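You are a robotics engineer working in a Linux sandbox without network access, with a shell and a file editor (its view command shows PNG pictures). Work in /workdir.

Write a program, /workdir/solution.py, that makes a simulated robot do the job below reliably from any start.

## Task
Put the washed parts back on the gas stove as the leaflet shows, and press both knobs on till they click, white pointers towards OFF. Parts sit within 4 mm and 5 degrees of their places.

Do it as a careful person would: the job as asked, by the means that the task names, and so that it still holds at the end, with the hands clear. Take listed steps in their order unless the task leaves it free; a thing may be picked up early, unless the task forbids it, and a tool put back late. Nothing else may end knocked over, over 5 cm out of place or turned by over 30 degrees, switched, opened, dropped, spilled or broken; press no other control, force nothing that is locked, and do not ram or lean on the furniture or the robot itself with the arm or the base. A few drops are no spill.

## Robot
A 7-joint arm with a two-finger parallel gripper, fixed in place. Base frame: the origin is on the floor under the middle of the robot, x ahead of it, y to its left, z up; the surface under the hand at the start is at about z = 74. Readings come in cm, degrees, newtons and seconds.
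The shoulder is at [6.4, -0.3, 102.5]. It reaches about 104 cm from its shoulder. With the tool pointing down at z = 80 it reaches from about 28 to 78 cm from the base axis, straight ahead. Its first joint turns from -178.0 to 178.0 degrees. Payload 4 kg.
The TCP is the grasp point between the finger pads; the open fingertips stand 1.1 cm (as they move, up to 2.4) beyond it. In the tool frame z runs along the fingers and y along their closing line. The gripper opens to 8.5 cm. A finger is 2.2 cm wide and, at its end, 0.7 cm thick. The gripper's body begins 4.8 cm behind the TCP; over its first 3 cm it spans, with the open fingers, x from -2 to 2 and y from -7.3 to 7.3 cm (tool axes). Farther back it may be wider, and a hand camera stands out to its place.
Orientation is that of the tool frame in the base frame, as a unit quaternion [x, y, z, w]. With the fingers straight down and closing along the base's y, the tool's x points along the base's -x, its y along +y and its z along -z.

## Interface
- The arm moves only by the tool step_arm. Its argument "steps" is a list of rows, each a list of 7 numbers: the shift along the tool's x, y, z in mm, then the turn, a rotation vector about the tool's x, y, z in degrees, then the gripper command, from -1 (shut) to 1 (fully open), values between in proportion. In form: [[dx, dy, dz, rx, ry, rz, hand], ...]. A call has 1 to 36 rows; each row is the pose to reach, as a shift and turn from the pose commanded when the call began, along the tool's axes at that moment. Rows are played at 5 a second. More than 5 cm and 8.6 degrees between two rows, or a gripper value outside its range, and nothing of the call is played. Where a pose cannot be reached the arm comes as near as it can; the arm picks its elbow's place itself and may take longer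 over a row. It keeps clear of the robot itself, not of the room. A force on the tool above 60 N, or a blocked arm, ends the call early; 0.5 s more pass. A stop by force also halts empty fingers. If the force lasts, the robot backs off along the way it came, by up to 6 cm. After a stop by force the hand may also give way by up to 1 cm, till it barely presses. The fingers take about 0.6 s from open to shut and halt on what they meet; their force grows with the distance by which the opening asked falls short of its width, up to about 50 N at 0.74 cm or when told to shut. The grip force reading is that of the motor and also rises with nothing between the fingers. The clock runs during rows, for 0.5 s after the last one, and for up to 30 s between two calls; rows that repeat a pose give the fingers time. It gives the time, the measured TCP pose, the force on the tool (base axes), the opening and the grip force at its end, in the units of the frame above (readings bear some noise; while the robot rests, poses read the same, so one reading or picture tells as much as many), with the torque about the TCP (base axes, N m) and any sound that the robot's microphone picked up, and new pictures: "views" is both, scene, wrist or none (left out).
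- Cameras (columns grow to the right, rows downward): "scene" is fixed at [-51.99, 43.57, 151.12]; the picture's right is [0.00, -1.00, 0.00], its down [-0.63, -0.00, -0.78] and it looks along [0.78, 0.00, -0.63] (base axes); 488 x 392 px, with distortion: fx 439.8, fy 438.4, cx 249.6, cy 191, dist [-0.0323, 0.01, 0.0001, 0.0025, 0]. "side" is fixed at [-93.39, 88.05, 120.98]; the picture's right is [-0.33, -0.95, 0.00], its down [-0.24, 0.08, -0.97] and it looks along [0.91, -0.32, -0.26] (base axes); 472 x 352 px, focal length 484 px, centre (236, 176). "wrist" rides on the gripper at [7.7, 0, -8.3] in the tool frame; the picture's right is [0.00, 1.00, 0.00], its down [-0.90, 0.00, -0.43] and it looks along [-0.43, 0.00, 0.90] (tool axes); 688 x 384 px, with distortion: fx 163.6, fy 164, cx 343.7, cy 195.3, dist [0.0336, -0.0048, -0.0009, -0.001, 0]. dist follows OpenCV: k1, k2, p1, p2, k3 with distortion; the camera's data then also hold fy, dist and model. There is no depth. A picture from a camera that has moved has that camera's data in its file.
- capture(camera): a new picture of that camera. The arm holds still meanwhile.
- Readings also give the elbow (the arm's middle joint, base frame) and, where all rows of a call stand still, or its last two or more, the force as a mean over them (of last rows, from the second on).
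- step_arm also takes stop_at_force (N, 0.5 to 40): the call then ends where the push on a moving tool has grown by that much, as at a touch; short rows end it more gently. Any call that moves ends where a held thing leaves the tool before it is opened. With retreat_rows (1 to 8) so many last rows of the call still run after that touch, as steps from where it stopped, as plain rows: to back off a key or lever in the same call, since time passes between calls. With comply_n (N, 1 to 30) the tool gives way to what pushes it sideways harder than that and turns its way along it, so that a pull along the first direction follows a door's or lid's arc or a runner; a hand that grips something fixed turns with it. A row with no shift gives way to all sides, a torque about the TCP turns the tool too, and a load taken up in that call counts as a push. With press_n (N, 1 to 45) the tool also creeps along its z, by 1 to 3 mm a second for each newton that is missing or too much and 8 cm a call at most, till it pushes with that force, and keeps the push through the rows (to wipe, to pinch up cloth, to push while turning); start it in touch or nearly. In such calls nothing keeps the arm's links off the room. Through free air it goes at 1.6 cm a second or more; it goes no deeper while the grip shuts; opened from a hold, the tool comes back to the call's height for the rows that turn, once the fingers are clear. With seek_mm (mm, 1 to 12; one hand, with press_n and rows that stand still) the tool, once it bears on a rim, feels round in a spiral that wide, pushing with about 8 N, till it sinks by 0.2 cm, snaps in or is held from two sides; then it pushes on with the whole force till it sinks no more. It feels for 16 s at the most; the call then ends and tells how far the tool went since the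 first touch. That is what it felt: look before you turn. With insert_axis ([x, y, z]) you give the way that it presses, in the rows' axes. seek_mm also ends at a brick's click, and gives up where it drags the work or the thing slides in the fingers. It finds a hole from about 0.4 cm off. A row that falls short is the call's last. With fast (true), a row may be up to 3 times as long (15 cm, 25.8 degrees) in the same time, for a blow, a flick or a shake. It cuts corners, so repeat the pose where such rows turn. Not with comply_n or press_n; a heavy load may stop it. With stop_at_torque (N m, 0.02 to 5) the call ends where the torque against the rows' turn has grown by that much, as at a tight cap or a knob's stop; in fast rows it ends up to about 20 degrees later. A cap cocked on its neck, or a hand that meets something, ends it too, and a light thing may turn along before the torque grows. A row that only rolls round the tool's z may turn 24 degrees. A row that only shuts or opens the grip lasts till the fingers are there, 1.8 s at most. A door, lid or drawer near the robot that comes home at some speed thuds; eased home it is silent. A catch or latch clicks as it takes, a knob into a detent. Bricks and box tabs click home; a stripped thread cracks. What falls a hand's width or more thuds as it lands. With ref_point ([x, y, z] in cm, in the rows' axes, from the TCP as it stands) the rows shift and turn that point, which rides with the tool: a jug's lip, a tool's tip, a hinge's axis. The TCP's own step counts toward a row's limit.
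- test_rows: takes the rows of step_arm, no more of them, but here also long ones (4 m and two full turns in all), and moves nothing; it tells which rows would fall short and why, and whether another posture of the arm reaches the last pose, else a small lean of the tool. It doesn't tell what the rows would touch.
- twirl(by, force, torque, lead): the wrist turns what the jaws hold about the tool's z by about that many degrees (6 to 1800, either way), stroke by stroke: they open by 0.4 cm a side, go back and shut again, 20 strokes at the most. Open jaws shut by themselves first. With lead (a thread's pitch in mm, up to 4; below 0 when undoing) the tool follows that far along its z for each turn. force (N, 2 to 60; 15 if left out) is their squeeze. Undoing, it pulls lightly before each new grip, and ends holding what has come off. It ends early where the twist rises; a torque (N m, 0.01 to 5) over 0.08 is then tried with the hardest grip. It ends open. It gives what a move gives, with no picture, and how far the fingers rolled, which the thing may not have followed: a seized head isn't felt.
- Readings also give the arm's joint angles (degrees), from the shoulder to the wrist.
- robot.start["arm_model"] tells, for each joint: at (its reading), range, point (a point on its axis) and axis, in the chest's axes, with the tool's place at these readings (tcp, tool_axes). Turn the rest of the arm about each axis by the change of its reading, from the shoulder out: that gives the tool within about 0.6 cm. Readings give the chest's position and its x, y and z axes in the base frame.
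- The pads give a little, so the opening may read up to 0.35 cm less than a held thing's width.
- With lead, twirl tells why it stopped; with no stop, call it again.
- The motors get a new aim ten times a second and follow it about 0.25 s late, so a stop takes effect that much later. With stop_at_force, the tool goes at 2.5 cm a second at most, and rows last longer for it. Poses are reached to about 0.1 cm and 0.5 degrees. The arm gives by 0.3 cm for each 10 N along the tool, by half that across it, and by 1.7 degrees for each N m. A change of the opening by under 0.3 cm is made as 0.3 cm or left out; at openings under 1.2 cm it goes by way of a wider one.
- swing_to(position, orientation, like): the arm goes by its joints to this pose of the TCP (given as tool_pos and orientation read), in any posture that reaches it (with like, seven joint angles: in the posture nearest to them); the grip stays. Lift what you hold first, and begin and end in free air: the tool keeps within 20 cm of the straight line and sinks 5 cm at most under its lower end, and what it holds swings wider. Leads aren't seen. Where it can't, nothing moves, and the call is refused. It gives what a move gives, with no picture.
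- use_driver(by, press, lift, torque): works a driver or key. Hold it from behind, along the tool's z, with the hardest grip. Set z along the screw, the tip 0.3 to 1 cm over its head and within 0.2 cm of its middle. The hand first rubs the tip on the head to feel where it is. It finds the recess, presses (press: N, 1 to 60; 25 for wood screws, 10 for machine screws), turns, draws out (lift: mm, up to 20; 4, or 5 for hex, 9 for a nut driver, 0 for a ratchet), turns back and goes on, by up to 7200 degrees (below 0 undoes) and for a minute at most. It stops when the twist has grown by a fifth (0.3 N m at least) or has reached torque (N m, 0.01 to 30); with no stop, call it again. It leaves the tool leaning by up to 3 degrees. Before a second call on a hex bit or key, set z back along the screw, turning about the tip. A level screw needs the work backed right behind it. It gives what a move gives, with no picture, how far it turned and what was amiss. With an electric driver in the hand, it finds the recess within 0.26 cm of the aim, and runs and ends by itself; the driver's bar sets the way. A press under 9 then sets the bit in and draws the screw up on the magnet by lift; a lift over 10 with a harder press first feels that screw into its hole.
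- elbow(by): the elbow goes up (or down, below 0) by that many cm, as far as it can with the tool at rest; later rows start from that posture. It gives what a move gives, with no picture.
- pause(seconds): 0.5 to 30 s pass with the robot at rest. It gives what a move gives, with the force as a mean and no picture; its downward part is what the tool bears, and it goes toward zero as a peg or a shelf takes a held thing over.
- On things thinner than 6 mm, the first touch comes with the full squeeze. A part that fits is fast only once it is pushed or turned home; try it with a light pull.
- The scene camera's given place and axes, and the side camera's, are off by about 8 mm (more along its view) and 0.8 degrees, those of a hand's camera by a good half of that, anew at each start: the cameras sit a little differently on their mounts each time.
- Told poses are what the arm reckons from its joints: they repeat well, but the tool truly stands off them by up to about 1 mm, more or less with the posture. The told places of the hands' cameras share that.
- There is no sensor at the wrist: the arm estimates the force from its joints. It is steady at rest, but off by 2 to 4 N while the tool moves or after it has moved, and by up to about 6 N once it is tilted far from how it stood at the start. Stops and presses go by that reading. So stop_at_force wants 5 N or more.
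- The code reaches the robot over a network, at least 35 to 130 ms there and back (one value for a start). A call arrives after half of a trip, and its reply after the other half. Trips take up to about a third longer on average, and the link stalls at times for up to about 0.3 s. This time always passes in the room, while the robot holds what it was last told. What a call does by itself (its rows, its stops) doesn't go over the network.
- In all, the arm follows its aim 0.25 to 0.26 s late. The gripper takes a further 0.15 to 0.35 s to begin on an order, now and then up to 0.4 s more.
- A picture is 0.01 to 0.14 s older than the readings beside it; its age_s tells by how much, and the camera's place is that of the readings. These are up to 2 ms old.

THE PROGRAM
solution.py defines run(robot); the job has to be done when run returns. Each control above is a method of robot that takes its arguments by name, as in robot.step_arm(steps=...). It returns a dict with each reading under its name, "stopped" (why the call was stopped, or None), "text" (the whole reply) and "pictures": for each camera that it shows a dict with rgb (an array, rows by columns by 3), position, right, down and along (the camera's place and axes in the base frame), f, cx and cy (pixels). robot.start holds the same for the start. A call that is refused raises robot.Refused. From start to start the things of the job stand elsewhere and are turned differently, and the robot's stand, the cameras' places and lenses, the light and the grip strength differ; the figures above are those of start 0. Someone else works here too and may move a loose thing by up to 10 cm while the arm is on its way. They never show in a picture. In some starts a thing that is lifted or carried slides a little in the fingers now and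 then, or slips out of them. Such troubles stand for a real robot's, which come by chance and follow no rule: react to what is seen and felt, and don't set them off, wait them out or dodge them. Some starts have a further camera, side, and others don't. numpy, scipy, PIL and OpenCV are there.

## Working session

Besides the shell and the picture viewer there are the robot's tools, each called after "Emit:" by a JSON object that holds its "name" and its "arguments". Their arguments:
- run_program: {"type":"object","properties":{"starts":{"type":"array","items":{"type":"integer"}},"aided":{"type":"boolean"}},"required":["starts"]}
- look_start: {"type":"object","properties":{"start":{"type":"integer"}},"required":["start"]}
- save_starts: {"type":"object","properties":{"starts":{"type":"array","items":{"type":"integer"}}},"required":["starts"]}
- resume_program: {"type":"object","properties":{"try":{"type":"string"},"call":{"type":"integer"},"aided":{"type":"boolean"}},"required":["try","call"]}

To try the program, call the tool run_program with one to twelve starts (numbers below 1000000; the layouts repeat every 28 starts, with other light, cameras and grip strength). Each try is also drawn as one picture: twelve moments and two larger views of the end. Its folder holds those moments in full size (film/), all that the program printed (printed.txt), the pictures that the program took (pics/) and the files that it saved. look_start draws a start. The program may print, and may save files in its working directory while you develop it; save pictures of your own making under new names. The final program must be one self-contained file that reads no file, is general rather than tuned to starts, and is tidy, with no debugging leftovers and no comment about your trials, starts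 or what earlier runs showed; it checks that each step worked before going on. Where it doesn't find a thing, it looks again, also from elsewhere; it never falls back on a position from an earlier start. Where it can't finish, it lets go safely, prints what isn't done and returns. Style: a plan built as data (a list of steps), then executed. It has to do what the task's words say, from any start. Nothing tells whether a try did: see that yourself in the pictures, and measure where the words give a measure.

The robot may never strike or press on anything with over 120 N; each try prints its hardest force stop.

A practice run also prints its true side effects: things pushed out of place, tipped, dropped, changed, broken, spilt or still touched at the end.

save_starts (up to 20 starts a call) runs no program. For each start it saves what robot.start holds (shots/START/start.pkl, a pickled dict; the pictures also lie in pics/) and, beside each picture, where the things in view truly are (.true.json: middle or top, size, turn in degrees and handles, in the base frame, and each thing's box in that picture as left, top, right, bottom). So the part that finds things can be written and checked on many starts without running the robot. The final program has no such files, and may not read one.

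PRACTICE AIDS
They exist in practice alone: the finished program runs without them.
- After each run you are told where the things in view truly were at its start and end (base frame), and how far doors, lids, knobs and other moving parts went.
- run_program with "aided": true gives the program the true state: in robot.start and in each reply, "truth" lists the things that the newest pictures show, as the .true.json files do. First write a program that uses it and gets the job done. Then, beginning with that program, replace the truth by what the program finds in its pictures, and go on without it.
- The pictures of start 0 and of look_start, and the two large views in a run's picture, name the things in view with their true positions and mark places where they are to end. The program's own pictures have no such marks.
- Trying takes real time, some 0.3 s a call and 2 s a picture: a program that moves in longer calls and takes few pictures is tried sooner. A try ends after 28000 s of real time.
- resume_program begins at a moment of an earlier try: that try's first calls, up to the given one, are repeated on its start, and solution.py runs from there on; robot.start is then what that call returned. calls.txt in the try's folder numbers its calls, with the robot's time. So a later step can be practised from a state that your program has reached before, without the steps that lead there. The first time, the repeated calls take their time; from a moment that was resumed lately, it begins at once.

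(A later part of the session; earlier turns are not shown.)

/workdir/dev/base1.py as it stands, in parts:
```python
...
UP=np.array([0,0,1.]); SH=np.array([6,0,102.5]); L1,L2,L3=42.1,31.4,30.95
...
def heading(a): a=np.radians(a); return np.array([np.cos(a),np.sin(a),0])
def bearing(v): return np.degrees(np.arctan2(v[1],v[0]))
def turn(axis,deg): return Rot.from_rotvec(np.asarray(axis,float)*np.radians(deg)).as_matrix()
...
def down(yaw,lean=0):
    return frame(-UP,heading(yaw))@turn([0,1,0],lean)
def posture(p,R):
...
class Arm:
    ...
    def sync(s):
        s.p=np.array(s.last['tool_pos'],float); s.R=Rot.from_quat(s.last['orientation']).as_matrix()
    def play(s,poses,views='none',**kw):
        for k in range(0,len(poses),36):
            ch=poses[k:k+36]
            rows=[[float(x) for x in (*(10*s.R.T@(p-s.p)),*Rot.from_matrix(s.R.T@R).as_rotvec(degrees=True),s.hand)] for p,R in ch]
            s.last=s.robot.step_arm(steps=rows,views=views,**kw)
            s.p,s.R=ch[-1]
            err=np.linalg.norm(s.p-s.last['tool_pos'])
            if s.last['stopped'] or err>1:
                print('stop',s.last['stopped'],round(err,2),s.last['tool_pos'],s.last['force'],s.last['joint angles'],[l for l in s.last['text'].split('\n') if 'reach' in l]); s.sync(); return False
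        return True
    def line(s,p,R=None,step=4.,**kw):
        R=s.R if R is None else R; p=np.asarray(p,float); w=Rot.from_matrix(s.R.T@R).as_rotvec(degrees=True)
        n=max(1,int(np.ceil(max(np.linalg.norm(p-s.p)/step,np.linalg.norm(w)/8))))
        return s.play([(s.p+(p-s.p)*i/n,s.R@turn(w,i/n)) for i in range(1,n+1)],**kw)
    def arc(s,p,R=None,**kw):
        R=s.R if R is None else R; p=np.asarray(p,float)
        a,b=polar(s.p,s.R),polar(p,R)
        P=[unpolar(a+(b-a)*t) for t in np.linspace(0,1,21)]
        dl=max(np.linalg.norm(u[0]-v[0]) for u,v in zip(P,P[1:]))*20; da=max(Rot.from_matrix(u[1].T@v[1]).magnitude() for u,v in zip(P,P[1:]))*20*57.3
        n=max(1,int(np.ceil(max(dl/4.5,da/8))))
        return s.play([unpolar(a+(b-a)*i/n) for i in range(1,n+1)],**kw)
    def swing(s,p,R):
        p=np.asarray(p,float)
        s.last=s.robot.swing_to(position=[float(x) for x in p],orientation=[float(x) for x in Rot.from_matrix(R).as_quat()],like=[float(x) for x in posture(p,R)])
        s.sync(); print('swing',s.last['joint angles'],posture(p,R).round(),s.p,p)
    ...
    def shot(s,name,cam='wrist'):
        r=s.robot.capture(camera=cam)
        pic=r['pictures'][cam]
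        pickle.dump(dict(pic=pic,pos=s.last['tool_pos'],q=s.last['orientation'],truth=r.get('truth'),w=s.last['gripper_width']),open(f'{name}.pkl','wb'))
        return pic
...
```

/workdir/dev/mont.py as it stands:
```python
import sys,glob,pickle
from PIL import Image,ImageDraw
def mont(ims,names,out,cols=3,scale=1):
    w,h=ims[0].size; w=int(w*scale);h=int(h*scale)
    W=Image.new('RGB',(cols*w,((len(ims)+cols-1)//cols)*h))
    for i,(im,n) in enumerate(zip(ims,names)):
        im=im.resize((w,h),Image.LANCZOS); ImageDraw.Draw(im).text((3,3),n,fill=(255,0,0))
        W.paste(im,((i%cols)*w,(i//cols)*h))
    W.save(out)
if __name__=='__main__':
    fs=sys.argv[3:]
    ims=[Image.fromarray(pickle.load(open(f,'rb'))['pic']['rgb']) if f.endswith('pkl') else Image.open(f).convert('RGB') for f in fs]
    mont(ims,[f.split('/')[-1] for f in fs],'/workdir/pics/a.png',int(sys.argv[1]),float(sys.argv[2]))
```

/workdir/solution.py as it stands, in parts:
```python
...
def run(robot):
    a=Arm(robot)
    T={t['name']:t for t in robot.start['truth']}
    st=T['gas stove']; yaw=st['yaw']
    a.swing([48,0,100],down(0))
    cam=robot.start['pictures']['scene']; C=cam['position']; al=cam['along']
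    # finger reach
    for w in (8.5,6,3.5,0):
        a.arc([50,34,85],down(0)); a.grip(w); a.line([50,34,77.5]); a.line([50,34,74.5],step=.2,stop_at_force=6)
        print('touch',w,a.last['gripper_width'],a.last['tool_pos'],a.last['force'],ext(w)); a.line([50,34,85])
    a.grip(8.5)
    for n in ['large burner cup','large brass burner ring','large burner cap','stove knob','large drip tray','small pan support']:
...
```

View /workdir/pics/a.png

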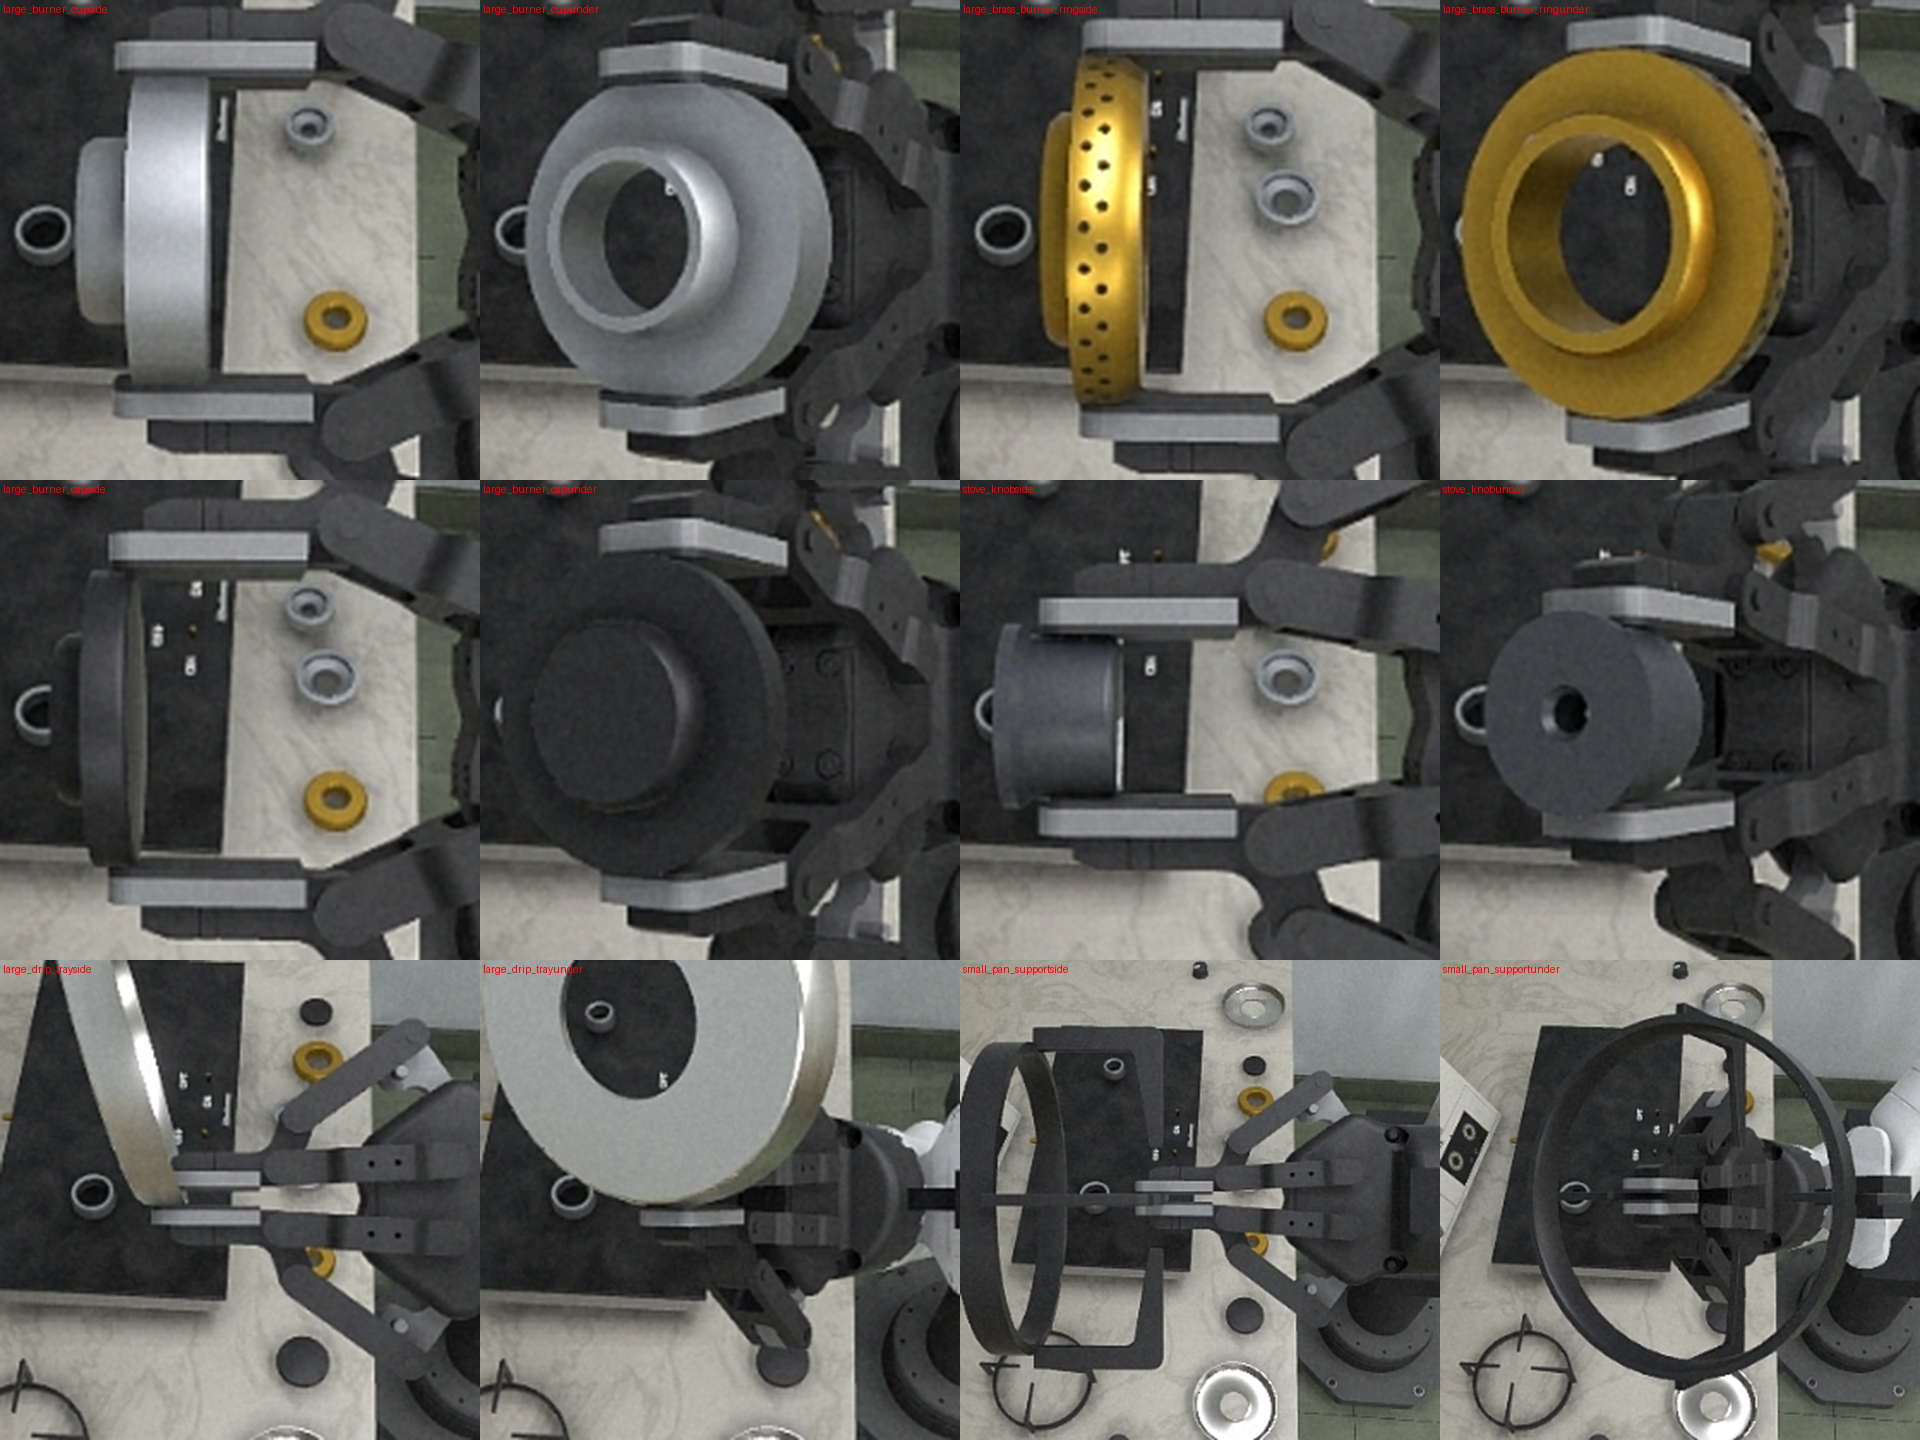

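View /workdir/pics/b.png

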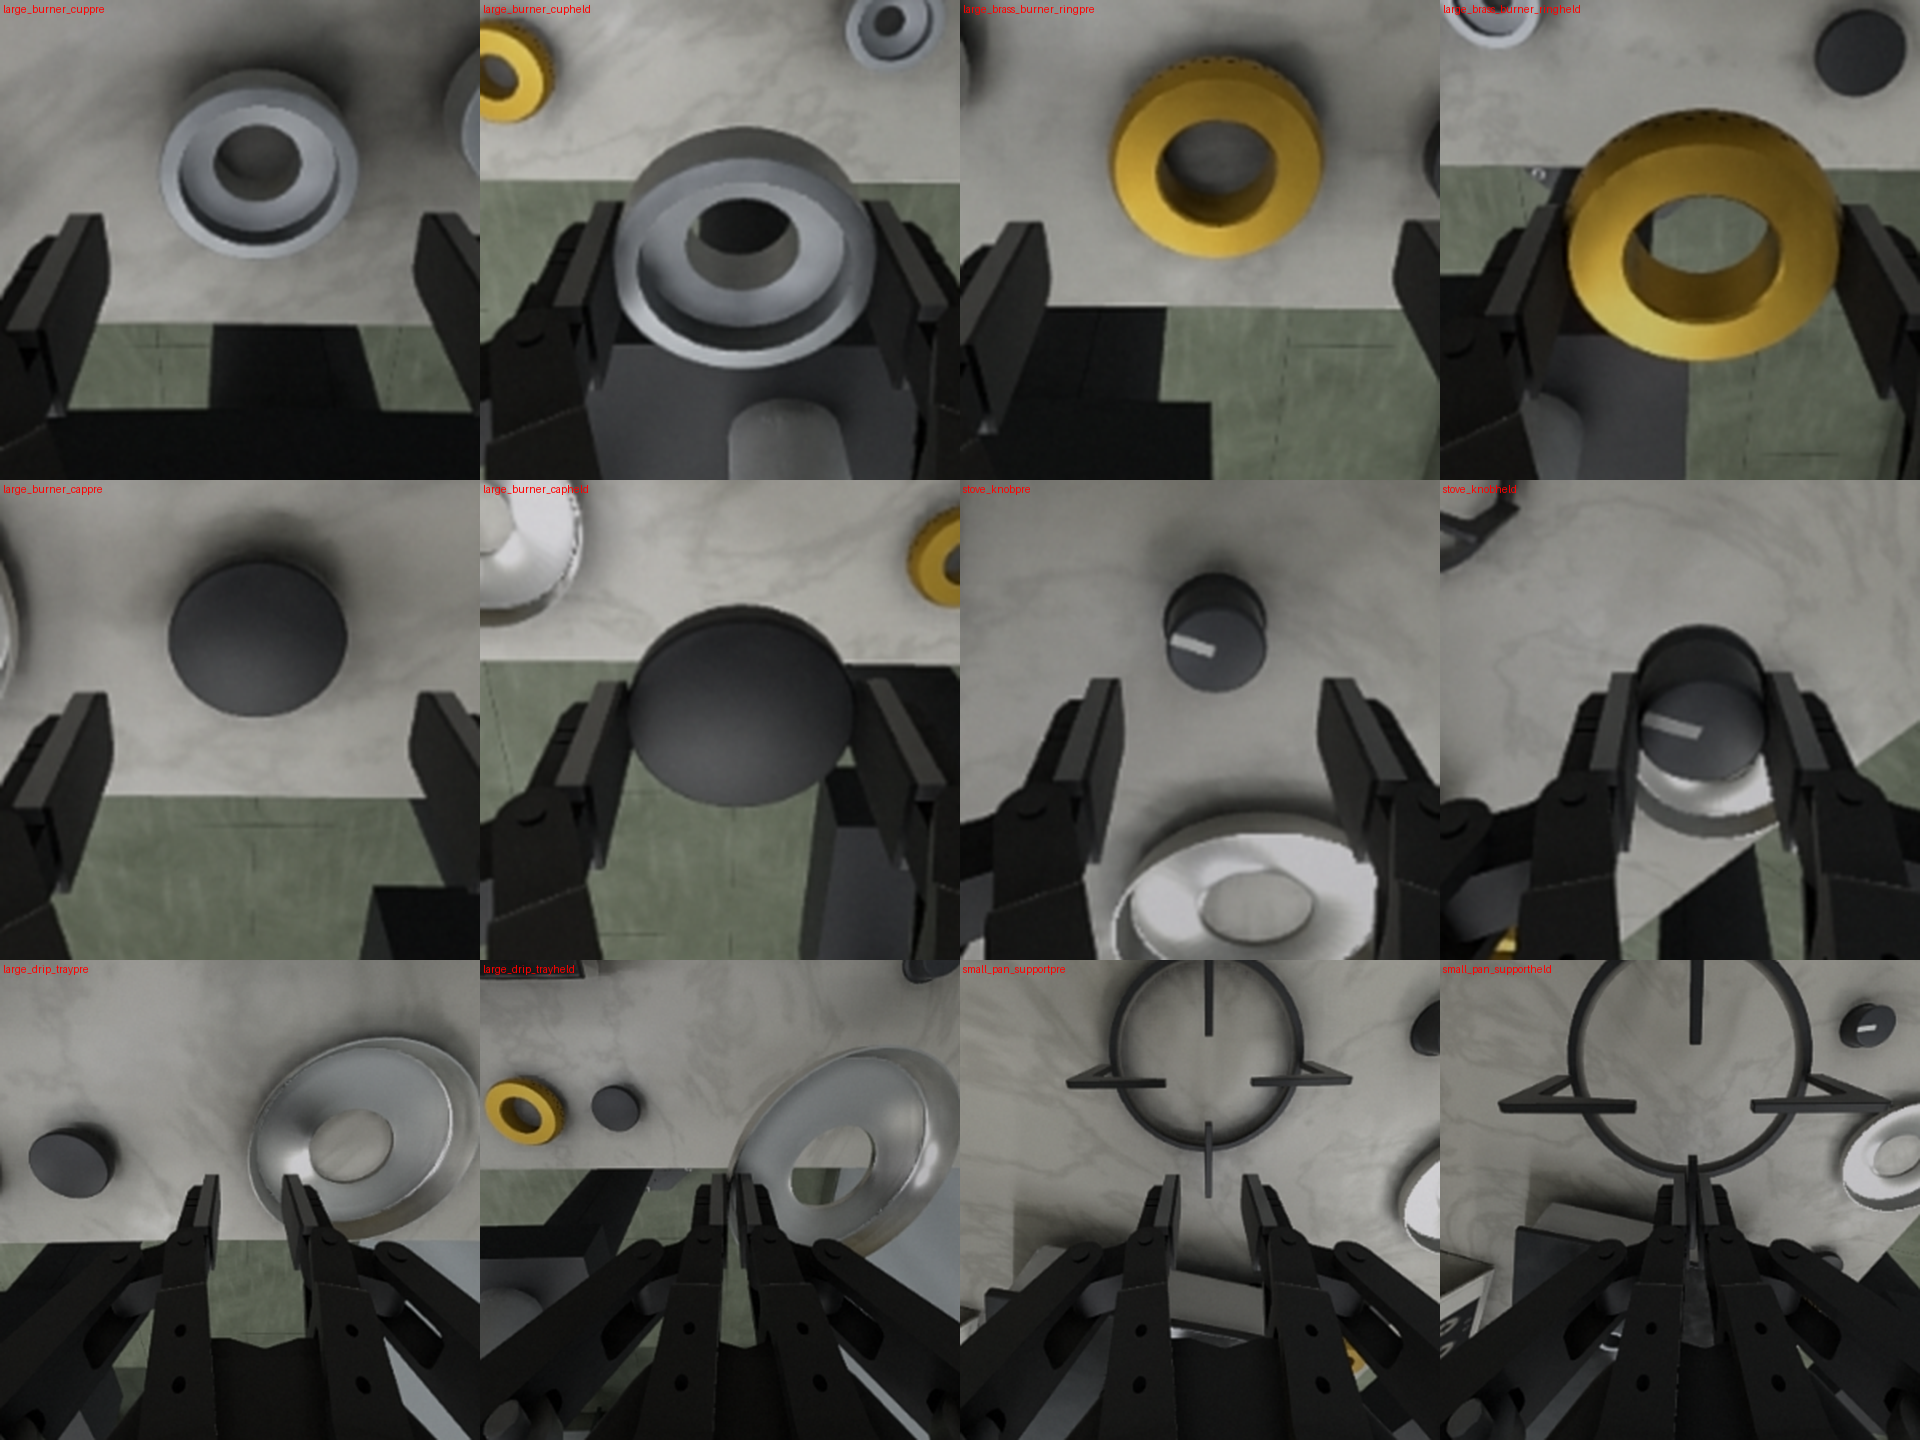

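```bash
cd /workdir; cat dev/base1.py > solution.py; cat >> solution.py <<'E'
CAM=np.array([7.7,0,-8.3])
def ok(p,R):
    j=posture(p,R)
    return j is not None and 16<j[3]<138 and abs(j[5])<112 and abs(j[6])<165
def view(pt,h,rolls=(0,45,-45,90,-90)):
    az=bearing(pt-SH)
    for back in (0,3,6,9,12):
      for lean in (0,10,20,30,40):
        for roll in rolls:
            R=turn(np.cross(-UP,heading(az)),lean)@down(az+roll)
            p=pt+UP*h-heading(az)*back-R@CAM
            if ok(p,R): return p,R
def run(robot):
    a=Arm(robot)
    pickle.dump(robot.start,open('start.pkl','wb'))
    T={t['name']:t for t in robot.start['truth']}
    st=T['gas stove']; yaw=st['yaw']; c=np.array([*st['centre'][:2],0]); S=turn(UP,yaw)
    W=lambda *p: S@np.array(p,float)+c
    az=bearing(c-SH)
    a.swing(SH*[1,1,0]+48*heading(az)+UP*102,down(az))
    def go(p,R,name):
        a.arc(p,R); a.play([(a.p,a.R)]); a.shot(name)
        E.append([*(a.last['tool_pos']-a.p),*Rot.from_matrix(Rot.from_quat(a.last['orientation']).as_matrix()@a.R.T).as_rotvec(degrees=True),a.last['joint angles'][2]])
    E=[]
    for i,(x,y) in enumerate([(0,-18),(-20,-20),(-42,-14),(-40,2),(20,-20),(42,-14),(40,2)]):
        go(*view(W(x,y,74),36),f'survey{i}')
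    go(*view(W(0,-8,74),36),f'survey7')
    for i,(z,roll,lean) in enumerate([(89,-140,0),(89,-70,0),(89,0,0),(89,70,0),(89,140,0),(97,90,0),(97,0,25),(97,-90,0),(89,0,30),(89,-90,25),(89,90,25)]):
        R=turn(np.cross(-UP,heading(az)),lean)@down(az+roll)
        go(W(0,-6,z),R,f'cal{i}')
    for k,(x,y) in enumerate([(-14,1),(14,1),(0,-9)]):
        go(*view(W(x,y,83.6),14),f'stub{k}')
    a.line(a.p+UP*5)
    for t in sorted(robot.start['truth'],key=lambda t:bearing(np.array(t['centre'])-SH)):
        n=t['name']
        if n in('gas stove','leaflet'): continue
        p=np.array(t['centre']); name=n.replace(' ','_')+('%d'%p[1] if 'knob' in n else '')
        p[2]=74
        q,R=view(p,24); go(q,R,name+'_hi')
        q,R=view(p,20 if 'supp' in n else 18); go(q-R[:,0]*[1,1,0]*(-6 if ok(q+R[:,0]*[1,1,0]*6,R) else 3),R,name+'_lo')
        a.line(a.p+UP*4-heading(bearing(a.p-SH))*2)
    E=np.array(E); print('ERR',np.abs(E).max(0).round(2),E.std(0).round(2))
    r=robot.elbow(by=10); print(r['joint angles'],r['tool_pos'],a.last['joint angles'],a.last['tool_pos'])
E
python3 - <<'E'
import pickle,numpy as np
np.set_printoptions(precision=4,suppress=True)
for s in (0,1,2,3,9):
    d=pickle.load(open(f'/workdir/shots/{s}/start.pkl','rb')); w=d['pictures']['wrist']; R=np.array(d['arm_model']['tool_axes']).T
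    print(R.T@(w['position']-d['tool_pos']),R.T@w['right'],R.T@w['along'],w['f'],w['fy'],w['cx'],w['cy'],w['dist'])
E
```

```text
[ 7.7576  0.0042 -8.3423] [0.001  1.     0.0003] [-0.43    0.0003  0.9028] 163.6 164.0 343.7 195.3 [ 0.0336 -0.0048 -0.0009 -0.001   0.    ]
[ 7.7575 -0.0568 -8.3523] [0.0003 1.     0.0005] [-0.4298 -0.0003  0.9029] 163.6 164.0 343.7 195.3 [ 0.0336 -0.0048 -0.0009 -0.001   0.    ]
[ 7.7608 -0.0308 -8.3392] [-0.0006  1.      0.0014] [-0.4307 -0.0015  0.9025] 163.6 164.0 343.7 195.3 [ 0.0336 -0.0048 -0.0009 -0.001   0.    ]
[ 7.7633 -0.0476 -8.3369] [0.0014 1.     0.0007] [-0.4303  0.      0.9027] 163.6 164.0 343.7 195.3 [ 0.0336 -0.0048 -0.0009 -0.001   0.    ]
[ 7.7492 -0.0313 -8.3501] [-0.0007  1.      0.0007] [-0.4306 -0.0009  0.9026] 163.6 164.0 343.7 195.3 [ 0.0336 -0.0048 -0.0009 -0.001   0.    ]
```

Emit:
{"name": "run_program", "arguments": {"starts": [0,15,22], "aided": true}}

```text
start 0: the program ran to its end; ended at 156 s after 153 calls; force stops 0; side effects: none; picture: runs/007_start0/film.png
truly, at the start (base frame, cm): gas stove middle [47.5, 54.7, 78.8], turned -44.0 degrees; large drip tray middle [63.1, 15.0, 74.8], turned -25.0 degrees; large burner cup middle [23.7, 38.2, 75.2], turned 33.0 degrees; large brass burner ring middle [42.9, 31.3, 74.9], turned -136.0 degrees; large burner cap middle [14.2, 54.3, 74.8], turned -60.0 degrees; large pan support middle [20.4, 82.2, 77.4], turned -110.0 degrees; small drip tray middle [7.1, 64.1, 74.8], turned -45.0 degrees; small burner cup middle [34.3, 28.9, 75.2], turned -125.0 degrees; small brass burner ring middle [18.1, 45.1, 74.9], turned -27.0 degrees; small burner cap middle [45.6, 21.8, 74.8], turned 152.0 degrees; small pan support middle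 [86.8, 30.1, 77.4], turned 2.0 degrees; stove knob middle [0.6, 78.7, 75.1], turned 70.0 degrees; stove knob middle [74.2, 2.7, 75.1], turned -119.0 degrees
truly, at the end (base frame, cm): gas stove middle [47.5, 54.7, 78.8], turned -44.0 degrees; large drip tray middle [63.1, 15.0, 74.8], turned -25.0 degrees; large burner cup middle [23.7, 38.2, 75.2], turned 33.0 degrees; large brass burner ring middle [42.9, 31.3, 74.9], turned -136.0 degrees; large burner cap middle [14.2, 54.3, 74.8], turned -60.0 degrees; large pan support middle [20.4, 82.2, 77.4], turned -110.0 degrees; small drip tray middle [7.1, 64.1, 74.8], turned -45.0 degrees; small burner cup middle [34.3, 28.9, 75.2], turned -125.0 degrees; small brass burner ring middle [18.1, 45.1, 74.9], turned -27.0 degrees; small burner cap middle [45.6, 21.8, 74.8], turned 152.0 degrees; small pan support middle [87.1, 24.5, 77.4], turned 2.0 degrees; stove knob middle [0.6, 78.7, 75.1], turned 70.0 degrees; stove knob middle [74.2, 2.7, 75.1], turned -119.0 degrees
swing [53.1, 24.6, 0.6, 79.6, -0.2, 75.8, 0.4] [53. 25.  0. 80.  0. 76. -0.] [ 34.99  38.22 102.03] [ 35.01208116  38.24002023 102.        ]
ERR [ 0.18  0.19  0.11  0.41  0.37  0.41 31.6 ] [ 0.07  0.07  0.05  0.12  0.1   0.11 11.93]
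[92.5, 57.6, -3.9, 44.2, 3.5, 78.0, -1.5] [1.59, 66.19, 87.7] [88.0, 58.6, -17.7, 44.2, 15.5, 78.6, -6.7] [1.63, 66.17, 87.75]

start 15: the program ran to its end; ended at 150 s after 153 calls; force stops 0; side effects: none; picture: runs/007_start15/film.png
truly, at the start (base frame, cm): gas stove middle [48.2, 54.1, 78.8], turned -45.0 degrees; large drip tray middle [56.3, 9.0, 74.8], turned 148.0 degrees; large burner cup middle [27.2, 38.6, 75.2], turned 50.0 degrees; large brass burner ring middle [46.3, 27.0, 74.9], turned -49.0 degrees; large burner cap middle [14.4, 51.1, 74.8], turned -48.0 degrees; large pan support middle [26.1, 85.1, 77.4], turned -27.0 degrees; small drip tray middle [11.1, 66.4, 74.8], turned -107.0 degrees; small burner cup middle [38.1, 31.5, 75.2], turned 63.0 degrees; small brass burner ring middle [24.7, 47.5, 74.9], turned -130.0 degrees; small burner cap middle [43.9, 17.5, 74.8], turned -76.0 degrees; small pan support middle [71.1, 27.2, 77.4], turned -45.0 degrees; stove knob middle [8.5, 81.5, 75.1], turned 125.0 degrees; stove knob middle [76.4, 14.3, 75.1], turned 90.0 degrees
truly, at the end (base frame, cm): gas stove middle [48.2, 54.1, 78.8], turned -45.0 degrees; large drip tray middle [56.3, 9.0, 74.8], turned 148.0 degrees; large burner cup middle [27.2, 38.6, 75.2], turned 50.0 degrees; large brass burner ring middle [46.3, 27.0, 74.9], turned -49.0 degrees; large burner cap middle [14.4, 51.1, 74.8], turned -48.0 degrees; large pan support middle [26.1, 85.1, 77.4], turned -27.0 degrees; small drip tray middle [11.1, 66.4, 74.8], turned -107.0 degrees; small burner cup middle [38.1, 31.5, 75.2], turned 63.0 degrees; small brass burner ring middle [24.7, 47.5, 74.9], turned -130.0 degrees; small burner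 cap middle [43.9, 17.5, 74.8], turned -76.0 degrees; small pan support middle [71.1, 27.2, 77.4], turned -45.0 degrees; stove knob middle [8.5, 81.5, 75.1], turned 125.0 degrees; stove knob middle [76.4, 14.3, 75.1], turned 90.0 degrees
swing [52.0, 24.7, 0.5, 79.6, -0.4, 75.9, 0.6] [52. 25.  0. 80.  0. 76.  0.] [ 35.54  37.8  102.04] [ 35.52239624  37.84743215 102.        ]
ERR [ 0.13  0.09  0.19  0.27  0.51  0.31 32.6 ] [ 0.04  0.03  0.08  0.1   0.12  0.14 11.58]
[82.9, 57.2, -14.5, 50.2, 14.3, 63.9, -7.1] [8.28, 70.41, 86.28] [82.9, 57.1, -14.5, 50.4, 14.3, 63.8, -7.1] [8.3, 70.38, 86.31]

start 22: the program ran to its end; ended at 157 s after 153 calls; force stops 0; side effects: none; picture: runs/007_start22/film.png
truly, at the start (base frame, cm): gas stove middle [63.0, 9.4, 78.8], turned -89.0 degrees; large drip tray middle [38.5, -30.3, 74.8], turned -89.0 degrees; large burner cup middle [39.4, 8.7, 75.2], turned -106.0 degrees; large brass burner ring middle [65.9, -24.4, 74.9], turned 93.0 degrees; large burner cap middle [40.5, 38.9, 74.8], turned -157.0 degrees; large pan support middle [75.5, 46.7, 77.4], turned 82.0 degrees; small drip tray middle [46.0, 50.8, 74.8], turned -176.0 degrees; small burner cup middle [34.4, 0.8, 75.2], turned -89.0 degrees; small brass burner ring middle [36.1, 17.5, 74.9], turned 13.0 degrees; small burner cap middle [50.9, -21.1, 74.8], turned -177.0 degrees; small pan support middle [60.2, -44.8, 77.4], turned -82.0 degrees; stove knob middle [57.0, 41.5, 75.1], turned 98.0 degrees; stove knob middle [50.4, -29.3, 75.1], turned -163.0 degrees; leaflet middle [91.6, 3.2, 87.3], turned -96.0 degrees
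truly, at the end (base frame, cm): gas stove middle [63.0, 9.4, 78.8], turned -89.0 degrees; large drip tray middle [38.5, -30.3, 74.8], turned -89.0 degrees; large burner cup middle [39.4, 8.7, 75.2], turned -106.0 degrees; large brass burner ring middle [65.9, -24.4, 74.9], turned 93.0 degrees; large burner cap middle [40.5, 38.9, 74.8], turned -157.0 degrees; large pan support middle [75.5, 46.7, 77.4], turned 82.0 degrees; small drip tray middle [46.0, 50.8, 74.8], turned -176.0 degrees; small burner cup middle [34.4, 0.8, 75.2], turned -89.0 degrees; small brass burner ring middle [36.1, 17.5, 74.9], turned 13.0 degrees; small burner cap middle [50.9, -21.1, 74.8], turned -177.0 degrees; small pan support middle [60.2, -44.8, 77.4], turned -82.0 degrees; stove knob middle [57.0, 41.5, 75.1], turned 98.0 degrees; stove knob middle [50.4, -29.3, 75.1], turned -163.0 degrees
swing [8.6, 24.8, -1.0, 79.4, 0.5, 76.0, 0.0] [ 9. 25.  0. 80.  0. 76.  0.] [ 53.37   7.79 101.96] [ 53.3603131    7.81029725 102.        ]
ERR [ 0.34  0.17  0.13  0.29  0.47  0.55 44.3 ] [ 0.14  0.07  0.05  0.12  0.12  0.12 15.89]
[47.5, 49.5, -9.0, 62.0, 7.4, 68.8, -4.5] [43.92, 48.0, 87.72] [39.1, 52.4, -28.9, 61.6, 23.9, 71.2, -14.2] [43.91, 48.0, 87.68]
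```

```bash
cd /workdir; python3 dev/mont.py 3 0.9 runs/007_start15/survey{0,1,2,3,5,7}.pkl runs/007_start15/cal{0,2,3,5,6,9}.pkl runs/007_start15/stub*.pkl
```

```text
(no output)
```

View /workdir/pics/a.png

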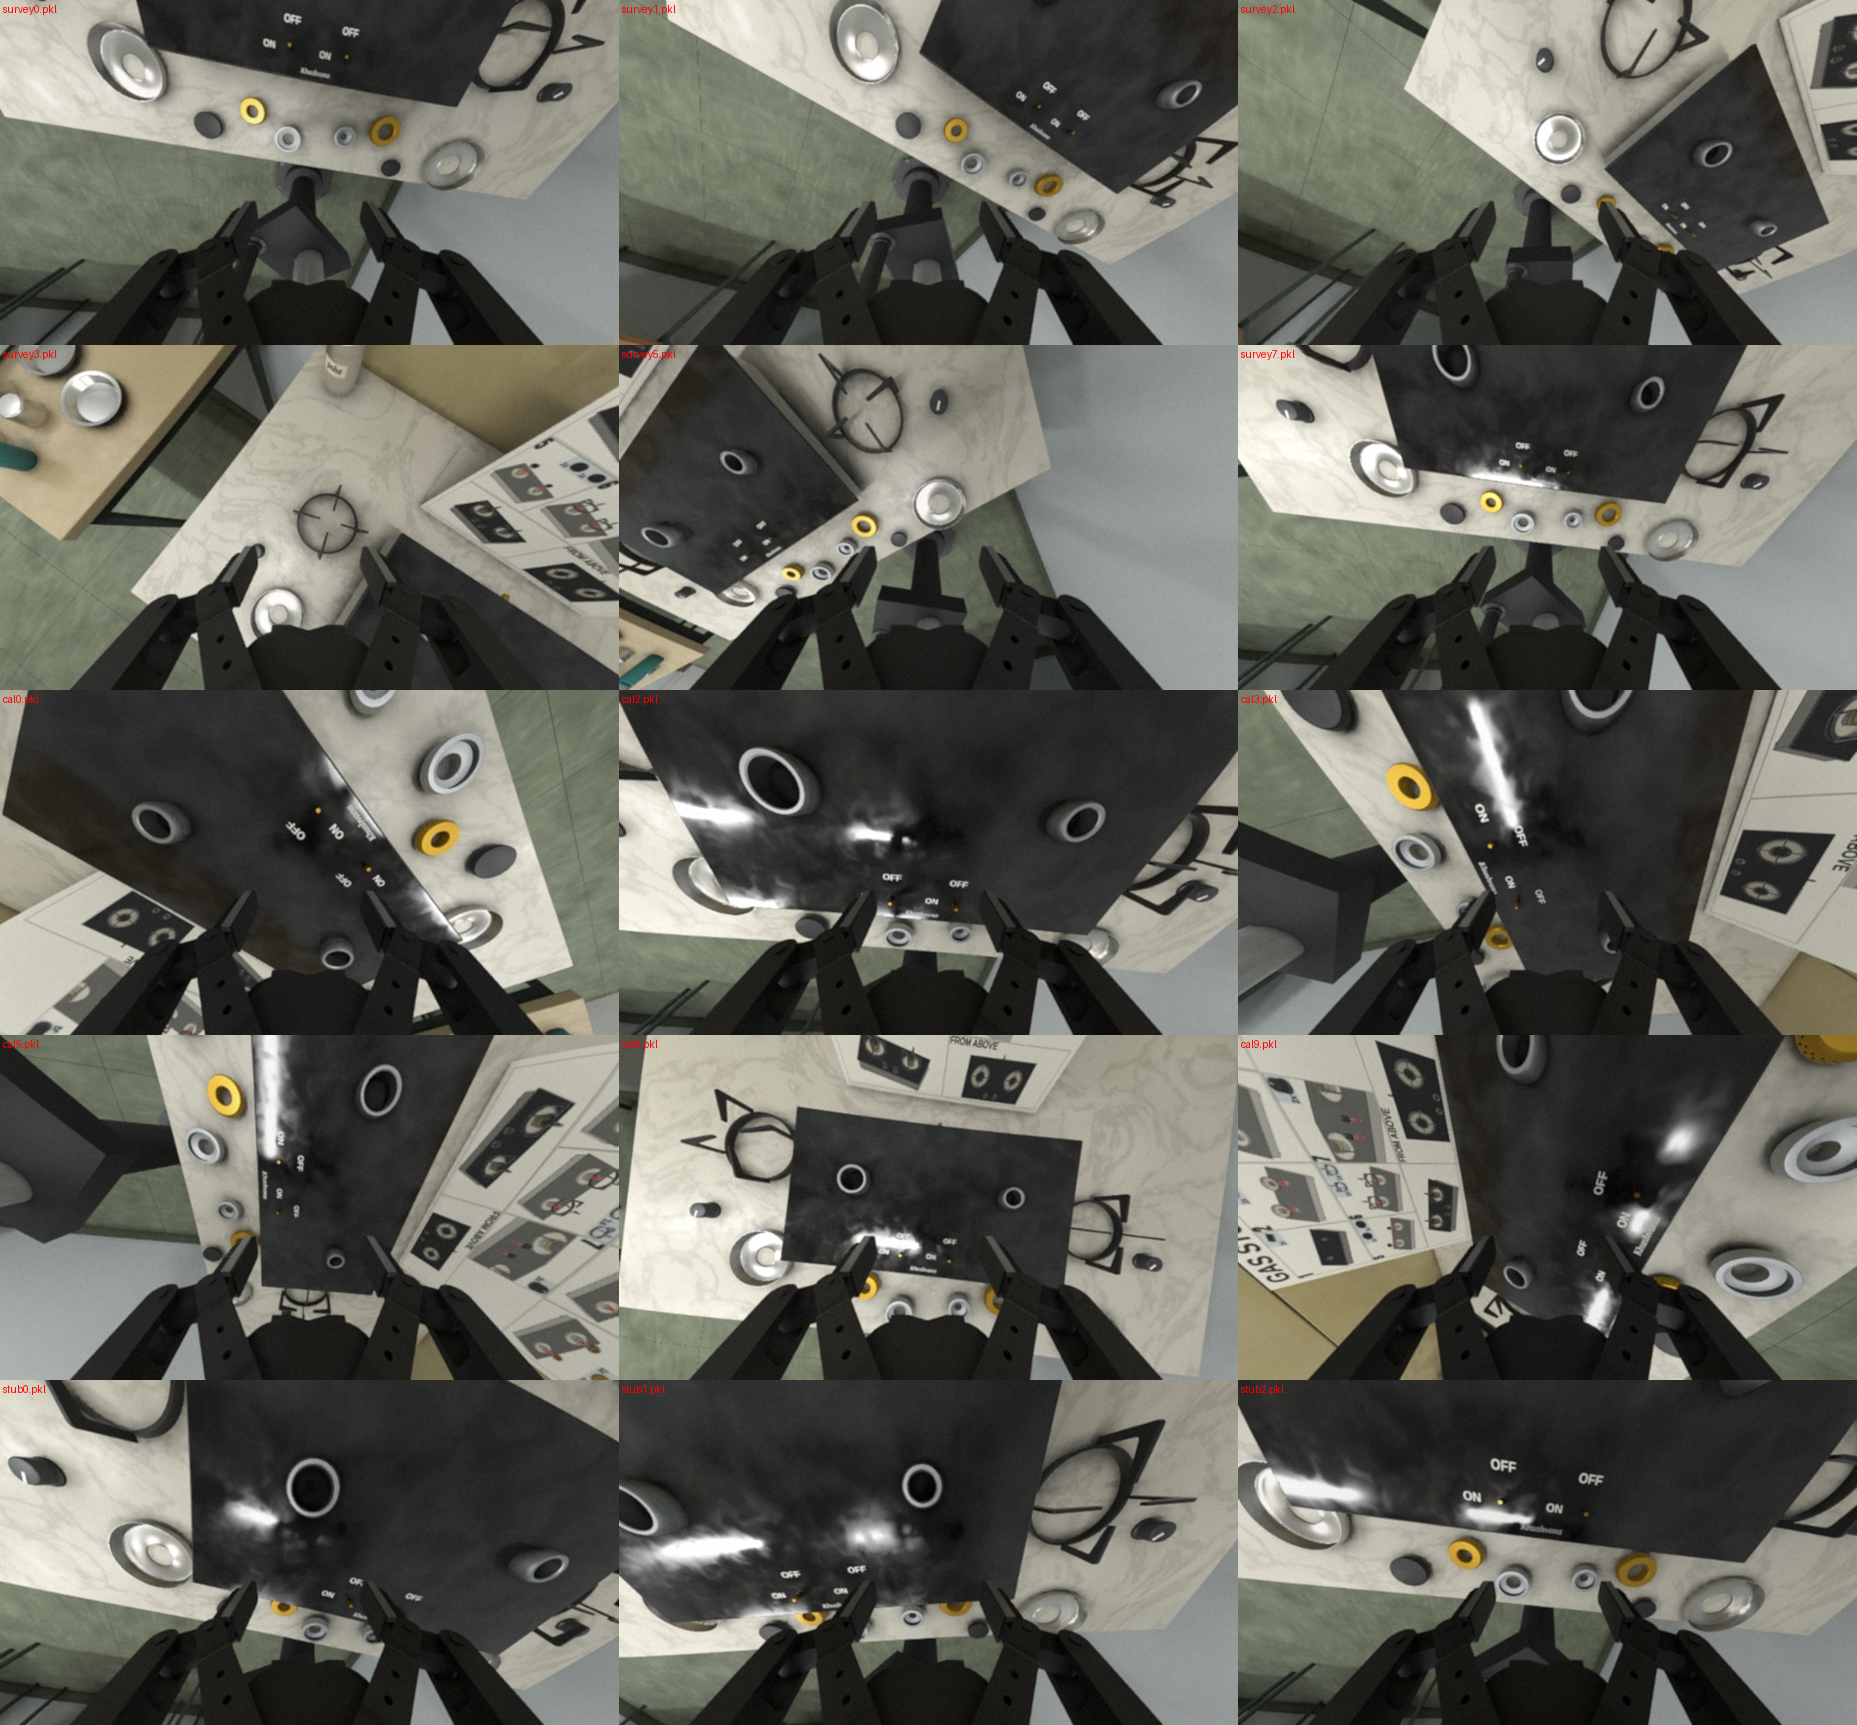

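```bash
cd /workdir; cat > dev/vis0.py <<'E'
import sys; sys.path.insert(0,'/workdir/dev')
from base1 import *
import glob,os
from scipy.optimize import least_squares
np.set_printoptions(precision=3,suppress=True,linewidth=200)
class View:
    def __init__(s,pic,mount=np.zeros(6)):
        s.pic=pic; s.rgb=pic['rgb'].astype(np.float32); s.grey=s.rgb.mean(2); s.set(mount)
    def set(s,m):
        p=s.pic; A=np.stack([p['right'],p['down'],p['along']],1); u,_,v=np.linalg.svd(A); A=u@v
        s.C=p['position']+A@m[:3]; s.A=A@turn(m[3:],1)
    def project(s,P):
        p=s.pic; q=(P-s.C)@s.A; z=np.maximum(q[...,2],1e-3); x,y=q[...,0]/z,q[...,1]/z; r=np.minimum(x*x+y*y,8)
        k1,k2,p1,p2,k3=p.get('dist',np.zeros(5)); f=1+r*(k1+r*(k2+r*k3))
        return np.stack([p['cx']+p['f']*(x*f+2*p1*x*y+p2*(r+2*x*x)),p['cy']+p.get('fy',p['f'])*(y*f+p1*(r+2*y*y)+2*p2*x*y)],-1)
    def sample(s,img,uv):
        sh=uv.shape[:-1]; m=uv.reshape(-1,sh[-1],2).astype(np.float32)
        return cv2.remap(img,m,None,cv2.INTER_CUBIC,borderMode=cv2.BORDER_REPLICATE).reshape(sh+img.shape[2:])
    def plan(s,c,half,res,S=np.eye(3),img=None):
        g=np.arange(-half,half+1e-6,res); X,Y=np.meshgrid(g,-g)
        return s.sample(s.rgb if img is None else img,s.project(c+np.stack([X,Y,0*X],-1)@S.T))
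def load(f,m=np.zeros(6)):
    d=pickle.load(open(f,'rb')); v=View(d['pic'],m); v.d=d; return v
def ring(r,n=48):
    a=np.arange(n)*2*np.pi/n; return r*np.stack([np.cos(a),np.sin(a),0*a],1)
def stub(v,c,ri,ro):
    res=.05; im=v.plan(c,4.5,res,img=v.grey); g=np.arange(-3,3+1e-6,res); r=np.hypot(*np.meshgrid(g,g))
    t=((r>ri)&(r<ro)).astype(np.float32); t=cv2.GaussianBlur(t,(0,0),1.5)
    sc=cv2.matchTemplate(im,t,cv2.TM_CCOEFF_NORMED); y,x=np.unravel_index(sc.argmax(),sc.shape); q=sc.max()
    c=c+np.array([x*res-1.5,1.5-y*res,0]); d=np.arange(-.3,.301,.02); u=ring(1)
    for _ in range(3):
        A=[];b=[]
        for k,(rr,sg) in enumerate(((ri,1),(ro,-1))):
            pr=v.sample(v.grey,v.project(c+u[:,None]*(rr+d)[None,:,None])); gr=np.maximum(np.gradient(pr,axis=1)*sg,0)
            w=np.maximum(gr-.5*gr.max(1,keepdims=True),0)+1e-9; off=(w*d).sum(1)/w.sum(1)
            A.append(np.c_[u[:,:2],np.full(len(u),k==0),np.full(len(u),k==1)]); b.append(off)
        A=np.vstack(A);b=np.concatenate(b); x=least_squares(lambda x:A@x-b,np.zeros(4),loss='soft_l1',f_scale=.03).x
        c=c+[x[0],x[1],0]
    return c,q,ri+x[2],ro+x[3]
def stove_of(run):
    st=[t for t in pickle.load(open(run+'/start.pkl','rb'))['truth'] if t['name']=='gas stove'][0]
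    return np.array([*st['centre'][:2],0]),st['yaw']
E
cat > /tmp/t.py <<'E'
import sys; sys.path.insert(0,'/workdir/dev')
from vis0 import *
from PIL import Image
ims=[]
for run in ['runs/007_start0','runs/007_start15','runs/007_start22']:
    c,yaw=stove_of(run); S=turn(UP,yaw)
    v=load(run+'/cal6.pkl'); 
    im=v.plan(c+UP*83.6,20,.05,S); 
    for k in range(0,801,40): im[k,:,0]=255*(k%200==0)+100; im[:,k,0]=255*(k%200==0)+100
    ims.append(im[250:650])
Image.fromarray(np.vstack(ims).clip(0,255).astype(np.uint8)).save('pics/a.png')
E
python3 /tmp/t.py
```

```text
(no output)
```

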